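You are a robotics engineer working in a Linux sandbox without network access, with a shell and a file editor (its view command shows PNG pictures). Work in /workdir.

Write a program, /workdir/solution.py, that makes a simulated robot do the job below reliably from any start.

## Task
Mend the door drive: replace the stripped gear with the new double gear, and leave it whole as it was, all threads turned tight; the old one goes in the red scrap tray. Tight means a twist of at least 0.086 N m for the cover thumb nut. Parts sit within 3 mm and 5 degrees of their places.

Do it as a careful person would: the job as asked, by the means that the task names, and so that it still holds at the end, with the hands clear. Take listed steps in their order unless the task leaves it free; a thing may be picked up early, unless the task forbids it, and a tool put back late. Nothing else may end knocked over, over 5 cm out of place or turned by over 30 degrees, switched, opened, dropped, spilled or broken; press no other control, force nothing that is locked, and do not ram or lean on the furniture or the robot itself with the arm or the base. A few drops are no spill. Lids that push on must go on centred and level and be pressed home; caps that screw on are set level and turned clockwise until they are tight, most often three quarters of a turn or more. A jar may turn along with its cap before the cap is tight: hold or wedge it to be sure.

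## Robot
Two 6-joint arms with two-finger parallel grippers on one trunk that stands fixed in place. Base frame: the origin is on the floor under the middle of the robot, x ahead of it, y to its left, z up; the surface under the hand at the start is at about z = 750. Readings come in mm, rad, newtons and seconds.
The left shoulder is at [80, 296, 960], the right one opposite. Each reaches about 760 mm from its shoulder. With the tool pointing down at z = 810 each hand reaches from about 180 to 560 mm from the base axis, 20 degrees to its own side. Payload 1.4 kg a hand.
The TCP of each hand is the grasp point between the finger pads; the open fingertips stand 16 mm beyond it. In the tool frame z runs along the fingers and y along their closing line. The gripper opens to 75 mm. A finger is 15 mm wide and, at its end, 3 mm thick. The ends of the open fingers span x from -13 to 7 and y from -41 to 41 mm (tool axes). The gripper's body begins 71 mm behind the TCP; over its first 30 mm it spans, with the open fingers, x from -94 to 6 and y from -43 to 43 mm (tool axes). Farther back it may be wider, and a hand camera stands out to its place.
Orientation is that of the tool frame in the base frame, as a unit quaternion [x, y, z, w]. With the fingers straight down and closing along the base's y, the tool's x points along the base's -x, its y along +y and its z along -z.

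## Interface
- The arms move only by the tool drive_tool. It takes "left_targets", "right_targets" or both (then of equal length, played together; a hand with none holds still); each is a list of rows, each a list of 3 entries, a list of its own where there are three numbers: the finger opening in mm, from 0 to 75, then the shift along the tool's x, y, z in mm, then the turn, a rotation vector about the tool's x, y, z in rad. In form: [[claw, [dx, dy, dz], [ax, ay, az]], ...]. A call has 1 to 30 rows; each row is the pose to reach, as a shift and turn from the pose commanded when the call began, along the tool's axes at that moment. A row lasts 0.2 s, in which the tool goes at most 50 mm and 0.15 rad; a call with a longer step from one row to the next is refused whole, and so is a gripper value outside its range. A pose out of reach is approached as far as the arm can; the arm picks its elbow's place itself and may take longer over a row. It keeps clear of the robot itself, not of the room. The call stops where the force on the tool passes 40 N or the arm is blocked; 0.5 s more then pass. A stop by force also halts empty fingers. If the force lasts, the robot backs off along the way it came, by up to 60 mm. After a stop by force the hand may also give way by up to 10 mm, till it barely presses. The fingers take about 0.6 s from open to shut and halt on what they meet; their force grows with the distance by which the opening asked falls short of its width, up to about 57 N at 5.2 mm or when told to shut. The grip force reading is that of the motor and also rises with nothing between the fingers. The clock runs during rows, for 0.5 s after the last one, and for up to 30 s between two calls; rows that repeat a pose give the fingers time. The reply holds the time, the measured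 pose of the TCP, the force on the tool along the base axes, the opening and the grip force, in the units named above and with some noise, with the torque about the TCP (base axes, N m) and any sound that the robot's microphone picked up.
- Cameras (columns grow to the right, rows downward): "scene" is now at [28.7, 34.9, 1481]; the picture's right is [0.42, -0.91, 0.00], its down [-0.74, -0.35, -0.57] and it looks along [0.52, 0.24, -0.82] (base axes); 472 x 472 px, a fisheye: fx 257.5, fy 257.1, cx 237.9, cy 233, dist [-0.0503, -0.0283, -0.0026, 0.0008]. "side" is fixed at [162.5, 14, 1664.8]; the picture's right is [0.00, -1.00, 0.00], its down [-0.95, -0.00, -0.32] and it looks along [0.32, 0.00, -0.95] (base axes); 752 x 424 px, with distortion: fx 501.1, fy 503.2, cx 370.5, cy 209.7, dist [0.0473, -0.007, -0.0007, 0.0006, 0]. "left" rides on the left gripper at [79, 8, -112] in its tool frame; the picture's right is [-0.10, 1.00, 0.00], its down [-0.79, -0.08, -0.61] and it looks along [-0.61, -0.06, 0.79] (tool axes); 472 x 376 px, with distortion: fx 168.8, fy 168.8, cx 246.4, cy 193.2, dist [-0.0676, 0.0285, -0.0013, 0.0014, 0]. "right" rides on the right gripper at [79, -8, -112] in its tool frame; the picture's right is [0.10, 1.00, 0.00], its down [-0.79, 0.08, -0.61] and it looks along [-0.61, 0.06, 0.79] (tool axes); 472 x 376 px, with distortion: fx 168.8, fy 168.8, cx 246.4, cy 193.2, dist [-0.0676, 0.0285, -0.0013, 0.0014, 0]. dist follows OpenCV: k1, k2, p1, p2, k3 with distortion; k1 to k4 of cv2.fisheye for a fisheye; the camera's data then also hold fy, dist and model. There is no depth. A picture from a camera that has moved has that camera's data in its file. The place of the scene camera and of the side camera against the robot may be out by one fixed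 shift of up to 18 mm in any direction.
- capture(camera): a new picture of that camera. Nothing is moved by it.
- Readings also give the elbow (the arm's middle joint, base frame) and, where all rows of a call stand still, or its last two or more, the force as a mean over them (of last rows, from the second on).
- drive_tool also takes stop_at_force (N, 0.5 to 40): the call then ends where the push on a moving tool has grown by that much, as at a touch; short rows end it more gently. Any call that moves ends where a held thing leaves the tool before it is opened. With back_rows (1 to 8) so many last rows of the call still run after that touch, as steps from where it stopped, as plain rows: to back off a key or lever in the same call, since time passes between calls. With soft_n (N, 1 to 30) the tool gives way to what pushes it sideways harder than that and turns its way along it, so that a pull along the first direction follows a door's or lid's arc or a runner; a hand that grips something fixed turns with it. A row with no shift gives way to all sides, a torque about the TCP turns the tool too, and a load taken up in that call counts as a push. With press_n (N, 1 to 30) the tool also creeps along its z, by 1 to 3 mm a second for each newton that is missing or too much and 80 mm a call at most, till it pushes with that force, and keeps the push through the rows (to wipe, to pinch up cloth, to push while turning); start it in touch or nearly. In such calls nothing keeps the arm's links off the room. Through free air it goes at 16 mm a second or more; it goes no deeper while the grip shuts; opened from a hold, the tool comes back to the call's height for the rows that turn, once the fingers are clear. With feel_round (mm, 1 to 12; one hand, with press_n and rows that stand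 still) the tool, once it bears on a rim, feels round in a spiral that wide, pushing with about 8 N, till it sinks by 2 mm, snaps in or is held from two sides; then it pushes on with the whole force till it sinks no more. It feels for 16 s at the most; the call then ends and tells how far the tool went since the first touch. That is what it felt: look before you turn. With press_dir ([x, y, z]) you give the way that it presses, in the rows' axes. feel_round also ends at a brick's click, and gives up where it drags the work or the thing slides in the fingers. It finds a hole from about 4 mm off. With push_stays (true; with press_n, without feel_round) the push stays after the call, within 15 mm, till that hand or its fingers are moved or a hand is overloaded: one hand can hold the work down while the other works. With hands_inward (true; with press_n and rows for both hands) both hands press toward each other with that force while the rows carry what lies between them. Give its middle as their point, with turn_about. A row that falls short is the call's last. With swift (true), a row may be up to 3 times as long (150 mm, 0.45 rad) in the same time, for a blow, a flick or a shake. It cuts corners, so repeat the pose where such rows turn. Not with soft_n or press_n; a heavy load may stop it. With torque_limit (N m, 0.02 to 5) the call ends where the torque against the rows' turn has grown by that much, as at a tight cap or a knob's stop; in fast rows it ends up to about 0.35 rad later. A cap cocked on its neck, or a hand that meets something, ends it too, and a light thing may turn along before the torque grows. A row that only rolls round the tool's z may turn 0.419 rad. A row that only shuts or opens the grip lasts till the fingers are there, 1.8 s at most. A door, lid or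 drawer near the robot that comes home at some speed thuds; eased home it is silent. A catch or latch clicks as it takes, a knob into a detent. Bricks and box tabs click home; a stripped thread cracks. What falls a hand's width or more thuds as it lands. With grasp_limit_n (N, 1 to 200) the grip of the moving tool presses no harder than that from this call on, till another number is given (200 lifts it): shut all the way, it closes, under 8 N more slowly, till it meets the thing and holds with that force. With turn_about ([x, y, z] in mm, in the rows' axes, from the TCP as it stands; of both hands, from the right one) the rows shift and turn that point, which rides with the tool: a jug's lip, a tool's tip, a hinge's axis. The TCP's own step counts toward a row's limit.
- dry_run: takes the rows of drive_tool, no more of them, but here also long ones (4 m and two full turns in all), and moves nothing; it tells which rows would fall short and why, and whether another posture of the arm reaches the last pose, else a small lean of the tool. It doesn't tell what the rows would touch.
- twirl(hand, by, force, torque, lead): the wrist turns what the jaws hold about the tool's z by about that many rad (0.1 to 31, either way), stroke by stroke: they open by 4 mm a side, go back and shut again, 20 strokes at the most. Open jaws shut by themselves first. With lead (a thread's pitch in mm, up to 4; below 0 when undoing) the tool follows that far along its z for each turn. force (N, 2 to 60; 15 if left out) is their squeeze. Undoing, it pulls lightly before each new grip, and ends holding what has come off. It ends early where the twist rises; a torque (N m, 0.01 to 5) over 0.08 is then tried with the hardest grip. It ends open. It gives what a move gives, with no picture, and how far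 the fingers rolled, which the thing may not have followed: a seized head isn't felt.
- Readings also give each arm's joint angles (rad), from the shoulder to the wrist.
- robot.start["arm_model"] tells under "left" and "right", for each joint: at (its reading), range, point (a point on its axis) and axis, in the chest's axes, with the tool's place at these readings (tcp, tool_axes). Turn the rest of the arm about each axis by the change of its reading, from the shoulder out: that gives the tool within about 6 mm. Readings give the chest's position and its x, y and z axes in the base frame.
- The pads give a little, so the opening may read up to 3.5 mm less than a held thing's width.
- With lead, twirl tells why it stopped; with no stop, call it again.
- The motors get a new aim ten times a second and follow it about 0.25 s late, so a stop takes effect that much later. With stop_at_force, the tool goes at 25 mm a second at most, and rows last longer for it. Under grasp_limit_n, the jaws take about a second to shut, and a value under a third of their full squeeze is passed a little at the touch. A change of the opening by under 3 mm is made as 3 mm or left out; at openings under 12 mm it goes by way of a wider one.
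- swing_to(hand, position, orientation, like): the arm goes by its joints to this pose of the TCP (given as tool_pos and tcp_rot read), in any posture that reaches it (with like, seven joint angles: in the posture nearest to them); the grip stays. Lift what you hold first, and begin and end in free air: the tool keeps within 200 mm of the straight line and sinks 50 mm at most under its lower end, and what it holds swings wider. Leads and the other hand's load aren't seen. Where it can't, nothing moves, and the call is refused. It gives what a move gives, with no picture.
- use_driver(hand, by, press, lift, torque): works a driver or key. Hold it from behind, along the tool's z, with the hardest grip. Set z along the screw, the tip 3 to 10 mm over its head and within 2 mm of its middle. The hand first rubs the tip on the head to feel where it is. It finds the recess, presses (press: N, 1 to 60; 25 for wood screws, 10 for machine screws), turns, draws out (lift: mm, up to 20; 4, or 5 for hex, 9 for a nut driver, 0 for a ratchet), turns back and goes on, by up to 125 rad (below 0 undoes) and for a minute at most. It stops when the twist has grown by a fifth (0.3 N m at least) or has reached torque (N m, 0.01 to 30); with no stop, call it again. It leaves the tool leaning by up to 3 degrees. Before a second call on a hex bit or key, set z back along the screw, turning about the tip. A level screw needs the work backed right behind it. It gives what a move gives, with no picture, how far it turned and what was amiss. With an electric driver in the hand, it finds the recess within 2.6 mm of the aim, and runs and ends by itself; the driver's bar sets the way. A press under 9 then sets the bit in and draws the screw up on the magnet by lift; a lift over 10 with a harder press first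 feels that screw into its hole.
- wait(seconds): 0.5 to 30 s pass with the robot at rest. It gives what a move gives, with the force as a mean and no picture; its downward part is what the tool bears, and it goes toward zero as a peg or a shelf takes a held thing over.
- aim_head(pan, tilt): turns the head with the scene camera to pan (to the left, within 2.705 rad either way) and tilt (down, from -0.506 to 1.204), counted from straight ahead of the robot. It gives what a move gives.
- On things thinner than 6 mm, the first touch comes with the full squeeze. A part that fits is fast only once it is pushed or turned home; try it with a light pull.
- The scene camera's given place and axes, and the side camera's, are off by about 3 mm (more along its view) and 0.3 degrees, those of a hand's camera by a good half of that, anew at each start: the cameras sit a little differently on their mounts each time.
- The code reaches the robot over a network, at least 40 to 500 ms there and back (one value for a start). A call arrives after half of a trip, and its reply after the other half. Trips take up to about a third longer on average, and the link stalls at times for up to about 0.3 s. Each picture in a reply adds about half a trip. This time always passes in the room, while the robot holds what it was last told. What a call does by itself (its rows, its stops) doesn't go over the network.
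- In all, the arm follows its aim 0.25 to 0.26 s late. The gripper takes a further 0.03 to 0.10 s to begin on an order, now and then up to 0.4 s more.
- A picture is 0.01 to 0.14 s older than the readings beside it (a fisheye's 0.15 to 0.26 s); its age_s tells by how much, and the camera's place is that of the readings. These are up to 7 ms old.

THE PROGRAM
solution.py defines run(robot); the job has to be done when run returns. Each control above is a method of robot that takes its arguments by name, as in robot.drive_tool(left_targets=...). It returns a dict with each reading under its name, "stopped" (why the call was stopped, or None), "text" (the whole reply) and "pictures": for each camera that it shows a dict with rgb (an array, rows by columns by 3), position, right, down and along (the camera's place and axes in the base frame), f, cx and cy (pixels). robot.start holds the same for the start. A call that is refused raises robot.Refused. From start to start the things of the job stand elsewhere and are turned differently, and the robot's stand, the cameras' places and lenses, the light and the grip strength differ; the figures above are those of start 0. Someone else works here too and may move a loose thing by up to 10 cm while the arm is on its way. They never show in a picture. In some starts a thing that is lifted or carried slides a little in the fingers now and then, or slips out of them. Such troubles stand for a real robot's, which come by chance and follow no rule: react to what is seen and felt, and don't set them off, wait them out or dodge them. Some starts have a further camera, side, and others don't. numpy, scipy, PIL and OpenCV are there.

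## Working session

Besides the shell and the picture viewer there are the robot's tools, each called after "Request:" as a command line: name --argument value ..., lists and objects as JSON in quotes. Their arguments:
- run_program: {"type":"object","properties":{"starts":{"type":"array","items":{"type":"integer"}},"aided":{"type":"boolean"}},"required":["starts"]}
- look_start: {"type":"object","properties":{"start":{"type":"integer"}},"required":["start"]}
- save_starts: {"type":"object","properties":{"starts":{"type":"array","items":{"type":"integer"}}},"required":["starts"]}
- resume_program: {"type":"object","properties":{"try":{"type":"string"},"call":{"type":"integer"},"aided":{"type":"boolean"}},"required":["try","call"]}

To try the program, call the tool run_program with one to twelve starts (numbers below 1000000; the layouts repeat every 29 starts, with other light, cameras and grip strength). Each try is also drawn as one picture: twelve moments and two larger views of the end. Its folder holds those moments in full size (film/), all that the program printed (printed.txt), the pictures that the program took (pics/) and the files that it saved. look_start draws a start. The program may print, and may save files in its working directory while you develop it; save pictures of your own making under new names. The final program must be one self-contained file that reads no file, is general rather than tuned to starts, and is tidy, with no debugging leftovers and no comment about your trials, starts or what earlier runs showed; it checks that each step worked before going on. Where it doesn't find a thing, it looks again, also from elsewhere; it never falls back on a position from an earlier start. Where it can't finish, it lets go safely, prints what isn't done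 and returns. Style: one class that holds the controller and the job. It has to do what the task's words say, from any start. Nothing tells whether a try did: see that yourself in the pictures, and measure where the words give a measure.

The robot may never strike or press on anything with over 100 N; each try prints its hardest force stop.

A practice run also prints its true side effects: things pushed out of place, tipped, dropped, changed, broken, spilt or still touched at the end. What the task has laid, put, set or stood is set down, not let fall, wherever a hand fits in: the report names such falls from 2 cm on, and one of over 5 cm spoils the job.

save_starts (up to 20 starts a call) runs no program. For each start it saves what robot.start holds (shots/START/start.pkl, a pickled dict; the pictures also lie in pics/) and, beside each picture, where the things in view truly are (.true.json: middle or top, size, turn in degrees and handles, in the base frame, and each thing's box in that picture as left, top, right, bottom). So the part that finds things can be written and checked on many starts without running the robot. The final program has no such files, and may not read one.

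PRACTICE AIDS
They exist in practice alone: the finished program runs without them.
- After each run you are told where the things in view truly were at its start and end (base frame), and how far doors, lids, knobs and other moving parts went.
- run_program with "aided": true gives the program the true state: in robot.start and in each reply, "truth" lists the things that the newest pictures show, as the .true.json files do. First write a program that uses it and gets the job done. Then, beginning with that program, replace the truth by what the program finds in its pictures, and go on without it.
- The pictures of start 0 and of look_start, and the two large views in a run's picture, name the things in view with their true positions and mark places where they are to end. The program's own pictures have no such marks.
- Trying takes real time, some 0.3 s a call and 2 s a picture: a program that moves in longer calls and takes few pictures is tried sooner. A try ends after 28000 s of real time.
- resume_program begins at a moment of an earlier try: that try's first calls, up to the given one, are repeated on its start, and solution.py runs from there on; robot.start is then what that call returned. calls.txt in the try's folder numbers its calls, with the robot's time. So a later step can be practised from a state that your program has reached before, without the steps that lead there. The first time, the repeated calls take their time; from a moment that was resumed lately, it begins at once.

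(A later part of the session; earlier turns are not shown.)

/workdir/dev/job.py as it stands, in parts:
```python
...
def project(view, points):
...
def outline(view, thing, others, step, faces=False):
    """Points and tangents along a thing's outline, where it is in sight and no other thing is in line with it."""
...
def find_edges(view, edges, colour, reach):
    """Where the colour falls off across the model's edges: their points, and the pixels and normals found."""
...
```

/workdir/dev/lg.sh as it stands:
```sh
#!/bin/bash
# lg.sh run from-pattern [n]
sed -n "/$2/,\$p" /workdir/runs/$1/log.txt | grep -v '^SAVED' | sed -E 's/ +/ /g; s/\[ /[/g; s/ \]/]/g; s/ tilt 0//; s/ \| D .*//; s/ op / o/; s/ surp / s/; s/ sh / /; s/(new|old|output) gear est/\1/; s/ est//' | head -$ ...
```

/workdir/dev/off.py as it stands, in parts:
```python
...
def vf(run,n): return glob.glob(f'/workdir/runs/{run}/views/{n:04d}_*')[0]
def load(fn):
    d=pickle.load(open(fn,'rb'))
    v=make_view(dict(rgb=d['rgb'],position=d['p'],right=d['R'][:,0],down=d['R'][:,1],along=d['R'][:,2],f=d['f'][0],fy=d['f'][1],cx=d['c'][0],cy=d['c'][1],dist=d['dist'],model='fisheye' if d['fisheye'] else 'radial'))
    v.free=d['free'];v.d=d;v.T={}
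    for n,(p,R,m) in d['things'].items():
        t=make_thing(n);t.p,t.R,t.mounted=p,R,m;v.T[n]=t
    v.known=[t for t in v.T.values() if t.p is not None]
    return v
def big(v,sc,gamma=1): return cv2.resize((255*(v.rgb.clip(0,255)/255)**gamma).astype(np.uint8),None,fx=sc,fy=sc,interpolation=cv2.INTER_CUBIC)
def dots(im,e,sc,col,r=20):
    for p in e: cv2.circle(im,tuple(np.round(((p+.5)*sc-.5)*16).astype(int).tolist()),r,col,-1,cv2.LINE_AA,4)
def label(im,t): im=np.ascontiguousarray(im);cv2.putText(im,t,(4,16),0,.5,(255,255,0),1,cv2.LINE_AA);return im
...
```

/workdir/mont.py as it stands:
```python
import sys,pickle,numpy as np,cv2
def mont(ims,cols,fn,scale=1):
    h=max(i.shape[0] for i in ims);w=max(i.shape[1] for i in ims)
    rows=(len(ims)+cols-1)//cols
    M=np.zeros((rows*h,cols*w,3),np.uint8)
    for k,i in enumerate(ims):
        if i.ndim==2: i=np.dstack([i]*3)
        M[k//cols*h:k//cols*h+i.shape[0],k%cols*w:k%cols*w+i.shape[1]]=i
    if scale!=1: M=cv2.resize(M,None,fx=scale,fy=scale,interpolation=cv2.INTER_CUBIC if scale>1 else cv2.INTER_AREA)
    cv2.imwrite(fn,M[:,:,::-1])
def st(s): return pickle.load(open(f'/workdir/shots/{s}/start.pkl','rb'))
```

```bash
cd /workdir && cat solution.py && diff dev/job.py dev/snap/job_019.py && echo same; dev/lg.sh 019_start32 '== fit the cover' 110 165
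```

```text
import sys;sys.path.insert(0,'/workdir/dev')
from rec import *
def run(robot):
    c=Dev(Rec(robot));c.target='nut';c.run()
same
===== fit the cover
229 418s close_in G [6.1 -75.2 53.2] h 0.01 s[-0.3 1.4 1.3] 0.80 0.61 o74.9 | cover [6.2 -74.4 -3.3] 0.1 true [7. -78. 0.] 0
 spot True cover [0.5 -78.6 -2.] -0.2 true [7. -78. 0.] 0 
 spot True cover [-4.2 -77.9 -2.5] -0.1 true [7. -78. 0.] 0 231 close_in G [-0.9 -79.3 27.1] o74.9
 spot True cover [-6.4 -78.2 -2.6] -0.2 true [7. -78. 0.] 0 233 close_in G [-5.4 -80.1 14.3] o74.9
 spot True cover [-6.8 -77.7 -1.8] -0.1 true [7. -78. 0.] 0 235 close_in G [-6.9 -79.7 14.7] o74.9
 spot False cover [-6.8 -76.9 -1.8] -0.0 true [7. -77. 0.] 0 238 grasp G [-6. -76.9 18.2] o53.8
240 432s thread_on G [1. 26.4 88.5] h 0.02 s[1.6 -0.4 0.3] 0.87 0.98 o53.8 | cover [0.1 26.3 68.5] 0.9 true [12. 26. 69.] 1 tilt 1
242 434s thread_on G [-0.3 25.3 73.5] h 0.02 s[-0.2 -0.3 0.3] 1.00 1.00 o53.8 | cover [-1.3 25.2 53.5] 0.9 true [10. 26. 54.] 1
245 438s thread_on G [-1.6 29.2 65.4] h 0.02 s[-2.6 1.6 0.4] 1.00 1.00 o53.8 | cover [-2.4 29.3 45.3] 1.4 true [9. 30. 46.] 1 tilt 1
 gauge [-0.6 0. 0.7]
247 440s thread_on G [-0.3 27.1 65.3] h 0.02 s[-0.4 0.1 -0.5] 1.00 1.00 o53.8 | cover [-1.7 27.2 45.9] 1.3 true [10. 27. 46.] 1 tilt 1
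249 442s thread_on G [1.4 26.6 65.2] h 0.02 s[0.3 0.2 0.6] 1.00 1.00 o53.8 | cover [0. 26.7 45.8] 1.2 true [12. 27. 46.] 1 tilt 1
251 444s thread_on G [1.6 25.8 65.1] h 0.03 s[-0.1 -0.1 -0.3] 1.00 1.00 o53.8 | cover [0.1 25.9 45.8] 1.5 true [12. 26. 46.] 2 tilt 1
253 446s thread_on G [2.7 26.9 65.] h 0.02 s[-0.1 -0.1 0.1] 1.00 1.00 o53.8 | cover [1.2 27. 45.7] 1.4 true [13. 27. 46.] 1 tilt 1
255 448s thread_on G [2.1 26. 64.8] h 0.03 s[-0.1 0.1 0.1] 1.00 1.00 o53.8 | cover [0.6 26.1 45.7] 1.4 true [13. 26. 46.] 1 tilt 1
257 450s thread_on G [1.2 24. 64.7] h 0.03 s[0.1 -0.2 -0.2] 1.00 1.00 o53.8 | cover [-0.4 24. 45.6] 1.4 true [12. 24. 46.] 1 tilt 1
259 452s thread_on G [2. 25.2 64.6] h 0.03 s[0.2 0.1 -0.1] 1.00 1.00 o53.8 | cover [0.5 25.2 45.7] 1.4 true [13. 25. 46.] 1 tilt 1
261 454s thread_on G [2.2 25.2 64.5] h 0.02 s[0.3 -0. 0.] 1.00 1.00 o53.8 | cover [0.8 25.3 45.7] 1.4 true [13. 25. 46.] 1 tilt 1
263 456s thread_on G [1.8 25.8 64.5] h 0.03 s[-0.3 -0. 0.1] 1.00 1.00 o53.8 | cover [0.4 25.9 45.7] 1.5 true [12. 26. 46.] 2 tilt 1
265 458s thread_on G [1.2 26.5 64.4] h 0.02 s[1.1 -0.5 -0.] 0.99 0.98 o53.8 | cover [-0.1 26.6 45.7] 1.4 true [12. 27. 46.] 1 tilt 1
267 460s thread_on G [-0.3 26.4 64.4] h 0.03 s[-1.2 0.4 -0.2] 0.99 0.98 o53.8 | cover [-1.7 26.4 45.8] 1.6 true [10. 27. 46.] 2 tilt 1
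269 462s thread_on G [-0.4 25.4 64.3] h 0.03 s[0. 0. -0.1] 0.99 0.98 o53.8 | cover [-1.8 25.5 45.8] 1.5 true [10. 26. 46.] 2 tilt 1
271 464s thread_on G [-0.7 24.7 64.3] h 0.03 s[0. 0.1 0.2] 1.00 1.00 o53.8 | cover [-2.1 24.7 45.8] 1.5 true [10. 25. 46.] 2 tilt 1
273 466s thread_on G [1.1 27.1 64.2] h 0.03 s[-0.3 -0.1 0.] 0.99 0.98 o53.8 | cover [-0.2 27.2 45.7] 1.5 true [12. 27. 46.] 2 tilt 2
275 468s thread_on G [0.4 25.7 64.1] h 0.03 s[0.1 0.2 -0.4] 1.00 1.00 o53.8 | cover [-1. 25.7 45.7] 1.5 true [11. 26. 46.] 1 tilt 2
277 470s thread_on G [2.7 26.6 63.9] h 0.02 s[0.1 0. 0.3] 1.00 1.00 o53.8 | cover [1.3 26.7 45.7] 1.3 true [13. 27. 46.] 1 tilt 2
279 472s thread_on G [0.9 23.8 63.9] h 0.02 s[0.5 -0.5 0.2] 1.00 1.00 o53.8 | cover [-0.6 23.9 45.8] 1.4 true [11. 24. 46.] 1 tilt 2
281 475s thread_on G [1.5 24.6 63.9] h 0.02 s[-0.5 0.4 -0.1] 1.00 1.00 o53.8 | cover [0. 24.6 45.8] 1.3 true [12. 25. 46.] 1 tilt 2
283 477s thread_on G [3.1 26.8 63.8] h 0.02 s[0. 0. 0.1] 1.00 1.00 o53.8 | cover [1.8 26.9 45.7] 1.4 true [14. 27. 46.] 1 tilt 2
285 479s thread_on G [2.3 25.3 63.7] h 0.02 s[-0.1 -0. -0.3] 0.99 0.98 o53.8 | cover [0.8 25.3 45.8] 1.4 true [13. 25. 46.] 1 tilt 2
287 481s thread_on G [3.3 26.6 63.6] h 0.02 s[0.2 -0.2 0.2] 1.00 1.00 o54.0 | cover [1.9 26.6 45.8] 1.4 true [14. 27. 46.] 1 tilt 3
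289 483s thread_on G [3.2 27.5 63.5] h 0.02 s[-0.2 0.1 -0.4] 1.00 1.00 o54.0 | cover [1.9 27.6 45.7] 1.4 true [14. 28. 46.] 1 tilt 3
291 485s thread_on G [1.8 28.1 63.5] h 0.03 s[0.3 0.2 0.6] 0.99 0.98 o54.0 | cover [0.4 28.2 45.8] 1.5 true [12. 28. 46.] 1 tilt 3
293 487s thread_on G [-1.6 23.1 63.6] h 0.03 s[0.2 -0.4 -0.1] 1.00 1.00 o54.0 | cover [-3.2 22.9 46.] 1.5 true [9. 23. 46.] 1 tilt 3
295 489s thread_on G [1.3 27.4 63.5] h 0.03 s[-0.5 0.5 0.] 0.99 0.98 o54.0 | cover [-0. 27.5 45.8] 1.5 true [12. 28. 46.] 1 tilt 3
297 491s thread_on G [0.1 25.3 63.5] h 0.03 s[0. -0.1 -0.] 1.00 1.00 o54.0 | cover [-1.3 25.3 45.9] 1.5 true [11. 25. 45.] 1 tilt 3
299 493s thread_on G [2.8 26.8 63.3] h 0.03 s[-0.1 0.2 -0.2] 1.00 1.00 o54.0 | cover [1.4 26.8 45.7] 1.5 true [13. 27. 45.] 1 tilt 3
 spot True tray [205.7 65.8 -0.] -1.7 true [205. 62. 0.] 0 
303 500s lay_aside G [7.6 -82.6 36.6] h -0.01 s[-0.7 -0.8 -0.4] 0.78 0.72 o54.0 | cover [6.1 -82.6 19.1] -0.5 true [18. -80. 21.] -1 tilt 4
 set_down 304 lag -2.3 Fz 1.3 z 3.7
 set_down 305 lag -0.4 Fz 1.7 z 1.6
 set_down 306 lag 3.4 Fz 3.6 z 1.4
 set_down 307 lag 4.3 Fz 4.4 z -1.7
 set_down 308 lag 7.0 Fz 6.7 z -3.0
311 511s lay_aside G [11.4 -79.9 43.4] h 0.00 s[1.4 -0.1 -1.2] 0.87 0.70 o74.6 | cover [9.7 -79.8 0.] -0.2 true [22. -77. 0.] 1
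 spot True cover [13.6 -79.2 -3.6] 0.8 true [22. -77. 0.] 1 
313 513s close_in G [12.9 -78.8 53.2] h 0.01 s[-0.5 0.9 1.] 0.81 0.57 o74.6 | cover [13.6 -79.2 -3.6] 0.8 true [22. -77. 0.] 1
 spot True cover [14.6 -79.1 -3.6] 0.8 true [22. -77. 0.] 1 
 spot True cover [13. -80. -3.4] 0.7 true [22. -77. 0.] 1 315 close_in G [13.8 -81.9 25.7] o74.6
 spot True cover [9.4 -78.4 -3.2] 0.7 true [22. -77. 0.] 1 317 close_in G [10.5 -81.5 12.7] o74.6
 spot True cover [8.8 -78.4 -2.4] 0.8 true [22. -77. 0.] 1 319 close_in G [8.3 -80.6 14.9] o74.6
 spot False cover [8.8 -80.5 -2.4] 0.7 true [22. -80. 0.] 2 321 grasp G [7.8 -80.5 15.2] o53.8
323 527s thread_on G [-1. 25.7 85.4] h 0.02 s[1.3 -0.3 0.] 0.86 1.00 o53.8 | cover [-0.1 25.6 67.7] 0.9 true [12. 26. 68.] 2 tilt 1
325 529s thread_on G [-2.5 26.7 72.1] h 0.02 s[-0.3 0.1 0.1] 1.00 1.00 o53.8 | cover [-1.6 26.7 54.5] 1.1 true [11. 27. 55.] 2 tilt 1
328 532s thread_on G [-3.1 28.6 63.] h 0.02 s[-2.8 1.4 0.5] 0.99 0.98 o53.8 | cover [-2.1 28.7 45.4] 1.4 true [10. 29. 46.] 2 tilt 1
 gauge [-0.6 0. 0.6]
330 534s thread_on G [-0.3 26.5 62.9] h 0.02 s[0. 0.5 0.] 0.99 0.98 o53.8 | cover [0.1 26.7 45.9] 1.2 true [13. 27. 46.] 2 tilt 1
332 536s thread_on G [0.2 26.8 62.7] h 0.03 s[-0.1 -0.3 -0.1] 0.99 0.98 o53.8 | cover [0.6 27. 45.7] 1.5 true [14. 27. 46.] 2 tilt 1
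334 538s thread_on G [-2.2 23.2 62.7] h 0.03 s[0.1 -0.2 0.4] 0.99 0.98 o53.8 | cover [-1.9 23.3 45.8] 1.4 true [11. 24. 46.] 2 tilt 1
336 540s thread_on G [1.3 28.1 62.6] h 0.03 s[-0.1 0.1 -0.2] 0.99 0.98 o53.8 | cover [1.8 28.3 45.8] 1.4 true [15. 28. 46.] 2 tilt 1
338 542s thread_on G [-0.8 25.1 62.5] h 0.03 s[0.1 -0.1 -0.4] 1.00 1.00 o53.8 | cover [-0.4 25.2 45.8] 1.4 true [13. 25. 46.] 2 tilt 1
340 545s thread_on G [0.6 26.3 62.3] h 0.02 s[-0.2 -0.1 0.1] 0.99 0.98 o53.8 | cover [1. 26.5 45.6] 1.4 true [14. 26. 46.] 2 tilt 1
342 547s thread_on G [-0.1 25.1 62.1] h 0.02 s[-0.1 0.1 -0.1] 0.99 0.98 o53.8 | cover [0.4 25.3 45.6] 1.4 true [13. 25. 46.] 2 tilt 1
344 549s thread_on G [-0.5 25.2 62.1] h 0.03 s[0.1 -0.1 -0.2] 0.99 0.98 o53.8 | cover [-0.1 25.4 45.6] 1.4 true [13. 25. 46.] 2 tilt 1
346 551s thread_on G [-0.5 26. 61.9] h 0.03 s[0.2 0.3 0.4] 0.99 0.98 o53.8 | cover [-0. 26.2 45.6] 1.4 true [13. 26. 46.] 2 tilt 1
348 553s thread_on G [-1.5 25.4 61.9] h 0.03 s[0.2 -0.6 0.4] 0.99 0.98 o53.8 | cover [-1.1 25.6 45.7] 1.5 true [12. 26. 46.] 2 tilt 1
350 555s thread_on G [-0.4 27.1 61.8] h 0.03 s[-0.6 0.5 -0.3] 0.99 0.98 o53.8 | cover [-0. 27.3 45.6] 1.5 true [13. 27. 46.] 2 tilt 1
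352 557s thread_on G [-0.8 26.1 61.7] h 0.03 s[-0.1 -0.3 -0.2] 1.00 1.00 o53.8 | cover [-0.4 26.3 45.7] 1.5 true [13. 26. 46.] 2 tilt 1
354 559s thread_on G [0.9 26.3 61.5] h 0.02 s[0.4 0.2 0.4] 0.99 0.98 o53.8 | cover [1.4 26.5 45.6] 1.4 true [14. 26. 46.] 2 tilt 1
356 561s thread_on G [-0.3 24.1 61.5] h 0.02 s[-0.2 -0.4 -0.2] 0.99 0.98 o53.5 | cover [0.1 24.3 45.7] 1.3 true [13. 24. 46.] 2 tilt 1
358 563s thread_on G [1.5 26.4 61.4] h 0.02 s[-0. 0.2 -0.2] 0.99 0.98 o53.8 | cover [1.9 26.6 45.7] 1.3 true [15. 27. 46.] 2 tilt 1
360 565s thread_on G [0.2 24.3 61.3] h 0.02 s[-0. -0.1 0.3] 0.99 0.98 o53.5 | cover [0.6 24.5 45.7] 1.4 true [14. 25. 46.] 2 tilt 1
362 567s thread_on G [1. 25.6 61.1] h 0.02 s[0.1 0.1 0.1] 0.99 0.98 o53.5 | cover [1.4 25.8 45.6] 1.4 true [14. 26. 46.] 2 tilt 1
364 569s thread_on G [-0.2 25.4 61.1] h 0.03 s[0.2 -0.3 -0.2] 0.99 0.98 o53.5 | cover [0.2 25.6 45.7] 1.4 true [13. 26. 46.] 2 tilt 1
366 571s thread_on G [-1. 27. 61.] h 0.03 s[-0.1 0.3 -0.] 0.99 0.98 o53.5 | cover [-0.5 27.3 45.7] 1.6 true [12. 27. 46.] 2 tilt 1
368 573s thread_on G [-1.7 25.9 61.] h 0.03 s[0. -0.5 0.2] 1.00 1.00 o53.5 | cover [-1.3 26.1 45.7] 1.5 true [12. 26. 46.] 2 tilt 1
370 575s thread_on G [0.2 28.6 60.7] h 0.03 s[-0. 0.4 -0.2] 1.00 1.00 o53.5 | cover [0.7 28.9 45.6] 1.5 true [14. 29. 46.] 2 tilt 1
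372 577s thread_on G [-0.2 27.8 60.6] h 0.03 s[-0.2 0.3 0.2] 1.00 1.00 o53.5 | cover [0.3 28. 45.6] 1.5 true [13. 28. 46.] 2 tilt 1
374 579s thread_on G [-1.4 26. 60.5] h 0.03 s[0.6 -0.4 0.1] 1.00 1.00 o53.5 | cover [-1. 26.2 45.6] 1.5 true [12. 26. 46.] 2 tilt 1
376 581s thread_on G [-0.4 25.8 60.4] h 0.02 s[-0.7 0.4 -0.2] 1.00 1.00 o53.5 | cover [-0. 26. 45.6] 1.4 true [13. 26. 46.] 2 tilt 1
378 583s thread_on G [-0.2 25.8 60.3] h 0.02 s[0. 0.1 -0.] 0.99 0.98 o53.5 | cover [0.2 26. 45.6] 1.4 true [13. 26. 46.] 2 tilt 1
380 586s thread_on G [-0.1 24.9 60.2] h 0.03 s[-0.2 -0.4 -0.2] 1.00 1.00 o53.5 | cover [0.3 25.1 45.6] 1.5 true [13. 25. 46.] 2 tilt 1
382 588s thread_on G [0.3 24.9 60.] h 0.03 s[0.1 0.2 0.2] 0.99 1.00 o53.5 | cover [0.6 25.1 45.5] 1.5 true [14. 25. 46.] 2 tilt 1
 spot True tray [205.8 65.8 -0.] -1.8 true [205. 62. 0.] 0 
386 594s lay_aside G [6.3 -83.8 34.4] h -0.01 s[-0.9 -0.6 0.] 0.80 0.74 o53.5 | cover [6.7 -83.8 20.1] -0.6 true [20. -81. 23.] 0 tilt 1
 set_down 387 lag -1.7 Fz 1.2 z 4.2
 set_down 388 lag -1.9 Fz 1.4 z 0.1
 set_down 389 lag 0.1 Fz 1.3 z -1.9
 set_down 390 lag 2.8 Fz 6.1 z -3.2
 set_down 391 lag 6.6 Fz 6.9 z -3.3
394 605s lay_aside G [9.6 -79.2 40.8] h 0.01 s[1.9 -0.6 -1.1] 0.88 0.76 o74.6 | cover [8.9 -78.1 0.] 0.1 true [23. -76. 0.] 1
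 spot True cover [14.4 -78.2 -3.6] 1.3 true [23. -76. 0.] 1 
396 607s close_in G [14.7 -78. 52.2] h 0.02 s[-0.1 1.5 1.] 0.81 0.56 o74.6 | cover [14.4 -78.2 -3.6] 1.3 true [23. -76. 0.] 1
 spot True cover [17.2 -78.1 -3.6] 1.2 true [23. -76. 0.] 1 
 spot True cover [15.2 -78.9 -3.3] 1.1 true [23. -76. 0.] 1 398 close_in G [16.3 -79.7 25.5] o74.6
 spot True cover [12.2 -77.9 -3.4] 1.2 true [23. -76. 0.] 1 400 close_in G [13.6 -79.5 15.2] o74.6
 spot False cover [12.2 -80.9 -3.4] 1.3 true [24. -79. 0.] 2 402 grasp G [12. -80.9 12.2] o53.8
404 620s thread_on G [-1.4 25.3 82.5] h 0.02 s[0.8 -0.4 0.2] 0.90 1.00 o53.8 | cover [-1.2 25.3 66.9] 1.1 true [10. 26. 67.] 2 tilt 1
406 622s thread_on G [-1.7 25.9 69.6] h 0.02 s[-0.1 -0. 0.] 1.00 1.00 o53.8 | cover [-1.6 25.8 54.] 1.1 true [10. 26. 54.] 2 tilt 1
409 625s thread_on G [-2.5 28.2 61.3] h 0.03 s[-2.6 1.4 0.5] 1.00 1.00 o53.8 | cover [-2.3 28.3 45.7] 1.4 true [9. 28. 46.] 2 tilt 1
412 628s thread_on G [-0.7 31. 61.1] h 0.02 s[-0.2 0.3 -0.1] 1.00 1.00 o53.8 | cover [-0.5 31.2 45.4] 1.4 true [11. 31. 46.] 2 tilt 1
 gauge [-0.5 0. 0.6]
414 630s thread_on G [-4. 25.5 61.] h 0.03 s[-0.4 -0.1 0.2] 1.00 1.00 o53.8 | cover [-4.5 25.5 45.9] 1.5 true [8. 26. 46.] 2 tilt 1
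416 632s thread_on G [2.5 28. 61.] h 0.02 s[0.2 -0.2 -0.3] 0.99 0.98 o53.8 | cover [2.1 28.3 45.9] 1.3 true [14. 28. 46.] 2 tilt 2
418 634s thread_on G [0.1 24.8 60.8] h 0.03 s[-0.1 0.2 0.2] 0.99 0.98 o53.8 | cover [-0.4 24.9 45.8] 1.5 true [12. 25. 46.] 2 tilt 1
420 636s thread_on G [1.9 26.7 60.8] h 0.03 s[0.2 -0.1 0.2] 0.99 0.98 o53.8 | cover [1.5 26.9 45.8] 1.5 true [13. 27. 46.] 2 tilt 2
422 638s thread_on G [1.3 25.8 60.8] h 0.03 s[-0. -0. -0.5] 0.99 0.98 o53.8 | cover [1. 26. 45.8] 1.5 true [13. 26. 46.] 2 tilt 1
424 640s thread_on G [0.1 24.9 60.8] h 0.03 s[-0.1 0.1 0.2] 0.99 0.98 o53.8 | cover [-0.3 25. 45.9] 1.5 true [12. 25. 46.] 2 tilt 1
426 642s thread_on G [0.8 25.8 60.7] h 0.03 s[0.2 -0.3 0.3] 0.99 0.98 o53.8 | cover [0.4 26. 45.9] 1.5 true [12. 26. 46.] 2 tilt 2
```

```bash
cd /workdir/dev && cat off.py && cat t9.py && ls ../runs/019_start32/views | sed -n '100,135p' | tr '\n' ' '; ./lg.sh 019_start55 '== fit the cover' 200 165 | grep -v thread_on | head -50
```

```text
"""offline helpers for saved views"""
import sys,glob,pickle;sys.path.insert(0,'/workdir/dev');sys.path.insert(0,'/workdir')
from job import *
from mont import mont
np.set_printoptions(precision=2,suppress=True,linewidth=220)
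def vf(run,n): return glob.glob(f'/workdir/runs/{run}/views/{n:04d}_*')[0]
def load(fn):
    d=pickle.load(open(fn,'rb'))
    v=make_view(dict(rgb=d['rgb'],position=d['p'],right=d['R'][:,0],down=d['R'][:,1],along=d['R'][:,2],f=d['f'][0],fy=d['f'][1],cx=d['c'][0],cy=d['c'][1],dist=d['dist'],model='fisheye' if d['fisheye'] else 'radial'))
    v.free=d['free'];v.d=d;v.T={}
    for n,(p,R,m) in d['things'].items():
        t=make_thing(n);t.p,t.R,t.mounted=p,R,m;v.T[n]=t
    v.known=[t for t in v.T.values() if t.p is not None]
    return v
def big(v,sc,gamma=1): return cv2.resize((255*(v.rgb.clip(0,255)/255)**gamma).astype(np.uint8),None,fx=sc,fy=sc,interpolation=cv2.INTER_CUBIC)
def dots(im,e,sc,col,r=20):
    for p in e: cv2.circle(im,tuple(np.round(((p+.5)*sc-.5)*16).astype(int).tolist()),r,col,-1,cv2.LINE_AA,4)
def label(im,t): im=np.ascontiguousarray(im);cv2.putText(im,t,(4,16),0,.5,(255,255,0),1,cv2.LINE_AA);return im
def overlay(v,sc=2,gamma=.8,extra=()):
    im=big(v,sc,gamma)
    marks=list(landmarks(v,v.known))+[(v.T[n],outline(v,v.T[n],[],1.5)) for n in extra]
    for t,edges in marks:
        if not len(edges): continue
        dots(im,project(v,edges[:,0]),sc,(255,0,0),14)
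        pts,e,n=find_edges(v,edges,t.colour,3)
        if len(pts):
            r=((project(v,pts)-e)*n).sum(1)
            dots(im,e[np.abs(r)<.7],sc,(0,0,255),14);dots(im,e[np.abs(r)>=.7],sc,(255,255,0),14)
    return im
from off import *
import sys
def crop(run,n,sc=4,w=70):
    v=load(vf(run,n));h=v.d['held'];t=v.T[h] if h else v.T[sys.argv[1]]
    im=big(v,sc,.9);c=project(v,t.p+[0,0,8])
    e=outline(v,t,[],3,True)
    if len(e): dots(im,project(v,e[:,0]),sc,(255,0,0),14)
    x,y=int(c[0]),int(c[1]);x=np.clip(x,w,472-w);y=np.clip(y,w,376-w)
    return label(im[(y-w)*sc:(y+w)*sc,(x-w)*sc:(x+w)*sc],f'{run} {n} {t.name}')
ims=[crop(*(lambda a:(a[0],int(a[1])))(a.split(':'))) for a in sys.argv[2:]]
while len(ims)%3: ims.append(ims[0]*0)
cv2.imwrite('/workdir/v/a.png',np.vstack([np.hstack(ims[i:i+3]) for i in range(0,len(ims),3)])[...,::-1])
0265_thread_on.pkl 0267_thread_on.pkl 0269_thread_on.pkl 0271_thread_on.pkl 0273_thread_on.pkl 0275_thread_on.pkl 0277_thread_on.pkl 0279_thread_on.pkl 0281_thread_on.pkl 0283_thread_on.pkl 0285_thread_on.pkl 0287_thread_on.pkl 0289_thread_on.pkl 0291_thread_on.pkl 0293_thread_on.pkl 0295_thread_on.pkl 0297_thread_on.pkl 0299_thread_on.pkl 0301_head.pkl 0303_lay_aside.pkl 0311_lay_aside.pkl 0313_close_in.pkl 0315_close_in.pkl 0317_close_in.pkl 0319_close_in.pkl 0321_grasp.pkl 0323_thread_on.pkl 0325_thread_on.pkl 0328_thread_on.pkl 0330_thread_on.pkl 0332_thread_on.pkl 0334_thread_on.pkl 0336_thread_on.pkl 0338_thread_on.pkl 0340_thread_on.pkl 0342_thread_on.pkl ===== fit the cover
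237 382s close_in G [-93.9 -75. 52.7] h 0.01 s[1.2 -1. -0.5] 0.81 0.66 o75.0 | cover [-94.3 -74.4 -2.5] 0.6 true [-93. -77. 0.] 0
 spot True cover [-100.2 -78.2 -3.4] 0.6 true [-93. -77. 0.] 0 
 spot True cover [-103.4 -79.2 -2.7] 0.2 true [-93. -77. 0.] 0 239 close_in G [-100.4 -79.9 24.5] o75.0
 spot True cover [-105.6 -79.5 -2.7] 0.1 true [-93. -77. 0.] 0 241 close_in G [-103.9 -80.1 14.4] o75.0
 spot False cover [-105.6 -80.4 -2.7] 0.3 true [-93. -79. 0.] 1 243 grasp G [-103.9 -80.4 13.3] o53.7
 gauge [0.3 -0. -0.3]
 spot True tray [205.8 66.8 -0.] -0.5 true [205. 62. 0.] 0 
311 456s lay_aside G [-50.5 -81.1 31.1] h -0.00 s[-0.4 -0.8 -0.6] 0.70 0.56 o53.7 | cover [-52. -81. 19.1] -0.1 true [-39. -80. 23.] 1 tilt 1
 set_down 312 lag -2.0 Fz 0.8 z 4.0
 set_down 313 lag -2.2 Fz 1.3 z -0.2
 set_down 314 lag 0.3 Fz 2.8 z -1.7
 set_down 315 lag 3.6 Fz 4.7 z -2.3
 set_down 316 lag 6.5 Fz 6.0 z -3.5
319 465s lay_aside G [-49.7 -78.2 39.] h 0.00 s[1.2 -0.6 -1.] 0.84 0.67 o74.6 | cover [-51.6 -78.5 0.] 0.1 true [-38. -77. 0.] 1
 spot True cover [-48.2 -79.4 -4.4] 0.7 true [-38. -77. 0.] 1 
321 467s close_in G [-48.6 -77. 51.6] h 0.01 s[-1.8 1.4 1.1] 0.85 0.69 o74.6 | cover [-48.2 -79.4 -4.4] 0.7 true [-38. -77. 0.] 1
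 spot True cover [-47.1 -79. -4.3] 0.6 true [-38. -77. 0.] 1 
 spot True cover [-48.7 -79.8 -3.1] 0.4 true [-38. -77. 0.] 1 323 close_in G [-47.5 -79.9 24.2] o74.6
 spot True cover [-51.7 -79.7 -2.6] 0.4 true [-38. -77. 0.] 1 325 close_in G [-49.9 -80.8 14.9] o74.6
 spot False cover [-51.7 -80.9 -2.6] 0.5 true [-38. -80. 0.] 1 327 grasp G [-50. -80.9 13.7] o53.7
 gauge [0.6 -0. -0.6]
 spot True tray [205.9 66.8 -0.] -0.3 true [205. 62. 0.] 0 
399 544s lay_aside G [-12. -82.4 30.2] h -0.00 s[-1.6 -1.1 -1.3] 0.68 0.55 o53.7 | cover [-13. -82.3 17.5] -0.2 true [-1. -80. 22.] 1 tilt 2
 set_down 400 lag -2.7 Fz -0.3 z 3.3
 set_down 401 lag -2.5 Fz 0.5 z -0.5
 set_down 402 lag -0.3 Fz 0.2 z -2.3
 set_down 403 lag 2.7 Fz 2.1 z -3.3
 set_down 404 lag 5.0 Fz 5.3 z -4.9
407 553s lay_aside G [-8.9 -78. 36.4] h 0.00 s[1.9 -0.6 -0.7] 0.85 0.70 o74.6 | cover [-10.9 -75.8 0.] 0.1 true [3. -74. 0.] 1
 spot True cover [-7. -76.6 -4.6] 1.1 true [3. -74. 0.] 1 
409 555s close_in G [-6.1 -74.1 54.8] h 0.02 s[0.8 1.1 2.5] 0.81 0.66 o74.6 | cover [-7. -76.6 -4.6] 1.1 true [3. -74. 0.] 1
 spot True cover [-5.1 -75. -3.4] 1.1 true [3. -74. 0.] 1 
 spot True cover [-6.2 -77. -3.6] 0.7 true [3. -74. 0.] 1 411 close_in G [-5. -76.1 24.9] o74.6
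 spot True cover [-8.2 -77.5 -3.2] 0.4 true [3. -74. 0.] 1 413 close_in G [-6.3 -77.4 13.9] o74.6
 spot False cover [-8.2 -78.6 -3.2] 0.6 true [3. -76. 0.] 2 415 grasp G [-7.4 -78.6 10.5] o53.7
 gauge [0.4 -0. -0.4]
 spot True tray [205.9 66.9 -0.] -0.3 true [205. 62. 0.] 0 
484 629s lay_aside G [-51.1 -81.1 29.9] h 0.00 s[-1.2 0.6 -0.3] 0.67 0.51 o53.7 | cover [-51.6 -81. 19.] 0.3 true [-39. -80. 23.] 1 tilt 1
 set_down 485 lag -3.5 Fz 1.5 z 2.5
 set_down 486 lag -2.9 Fz 0.0 z -0.9
 set_down 487 lag -1.5 Fz 2.7 z -3.5
 set_down 488 lag 1.9 Fz 2.9 z -4.1
 set_down 489 lag 5.6 Fz 5.7 z -4.4
492 638s lay_aside G [-49.5 -85.9 35.9] h -0.01 s[0.9 -1.5 -1.6] 0.78 0.54 o74.6 | cover [-50.5 -79. 0.] -0.1 true [-38. -77. 0.] 1
 spot True cover [-48. -80.4 -4.5] 0.5 true [-38. -77. 0.] 1 
494 640s close_in G [-44.8 -77.6 52.8] h -0.00 s[0.6 0.6 2.3] 0.85 0.68 o74.6 | cover [-48. -80.4 -4.5] 0.5 true [-38. -77. 0.] 1
 spot True cover [-46.2 -78.8 -3.7] 0.7 true [-38. -77. 0.] 1 
 spot True cover [-48.7 -80.4 -3.7] 0.5 true [-38. -77. 0.] 1 496 close_in G [-45.6 -79.6 24.8] o74.6
 spot True cover [-50.8 -80.5 -3.7] 0.3 true [-38. -77. 0.] 1 498 close_in G [-48. -81. 13.8] o74.6
```

```bash
cd /workdir/dev && cat > t20.py <<'E'
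from off import *
import sys
def pic(run,n,name='cover',sc=2):
    v=load(vf(run,n));t=v.T[name]
    im=big(v,sc,.9)
    e=outline(v,t,[],4,True)
    if len(e):
        dots(im,project(v,e[:,0]),sc,(255,0,0),14)
        pts,f,nn=find_edges(v,e,t.colour,3)
        if len(pts): dots(im,f,sc,(255,255,0),14)
    im=im[:300*sc]
    return label(im,f'{run} {n} {t.name}')
ims=[pic(*(lambda a:(a[0],int(a[1])))(a.split(':')),name=sys.argv[1]) for a in sys.argv[2:]]
while len(ims)%2: ims.append(ims[0]*0)
cv2.imwrite('/workdir/v/a.png',np.vstack([np.hstack(ims[i:i+2]) for i in range(0,len(ims),2)])[...,::-1])
E
python t20.py cover 019_start32:229 019_start32:231 019_start32:235 019_start32:242
```

```text
(no output)
```

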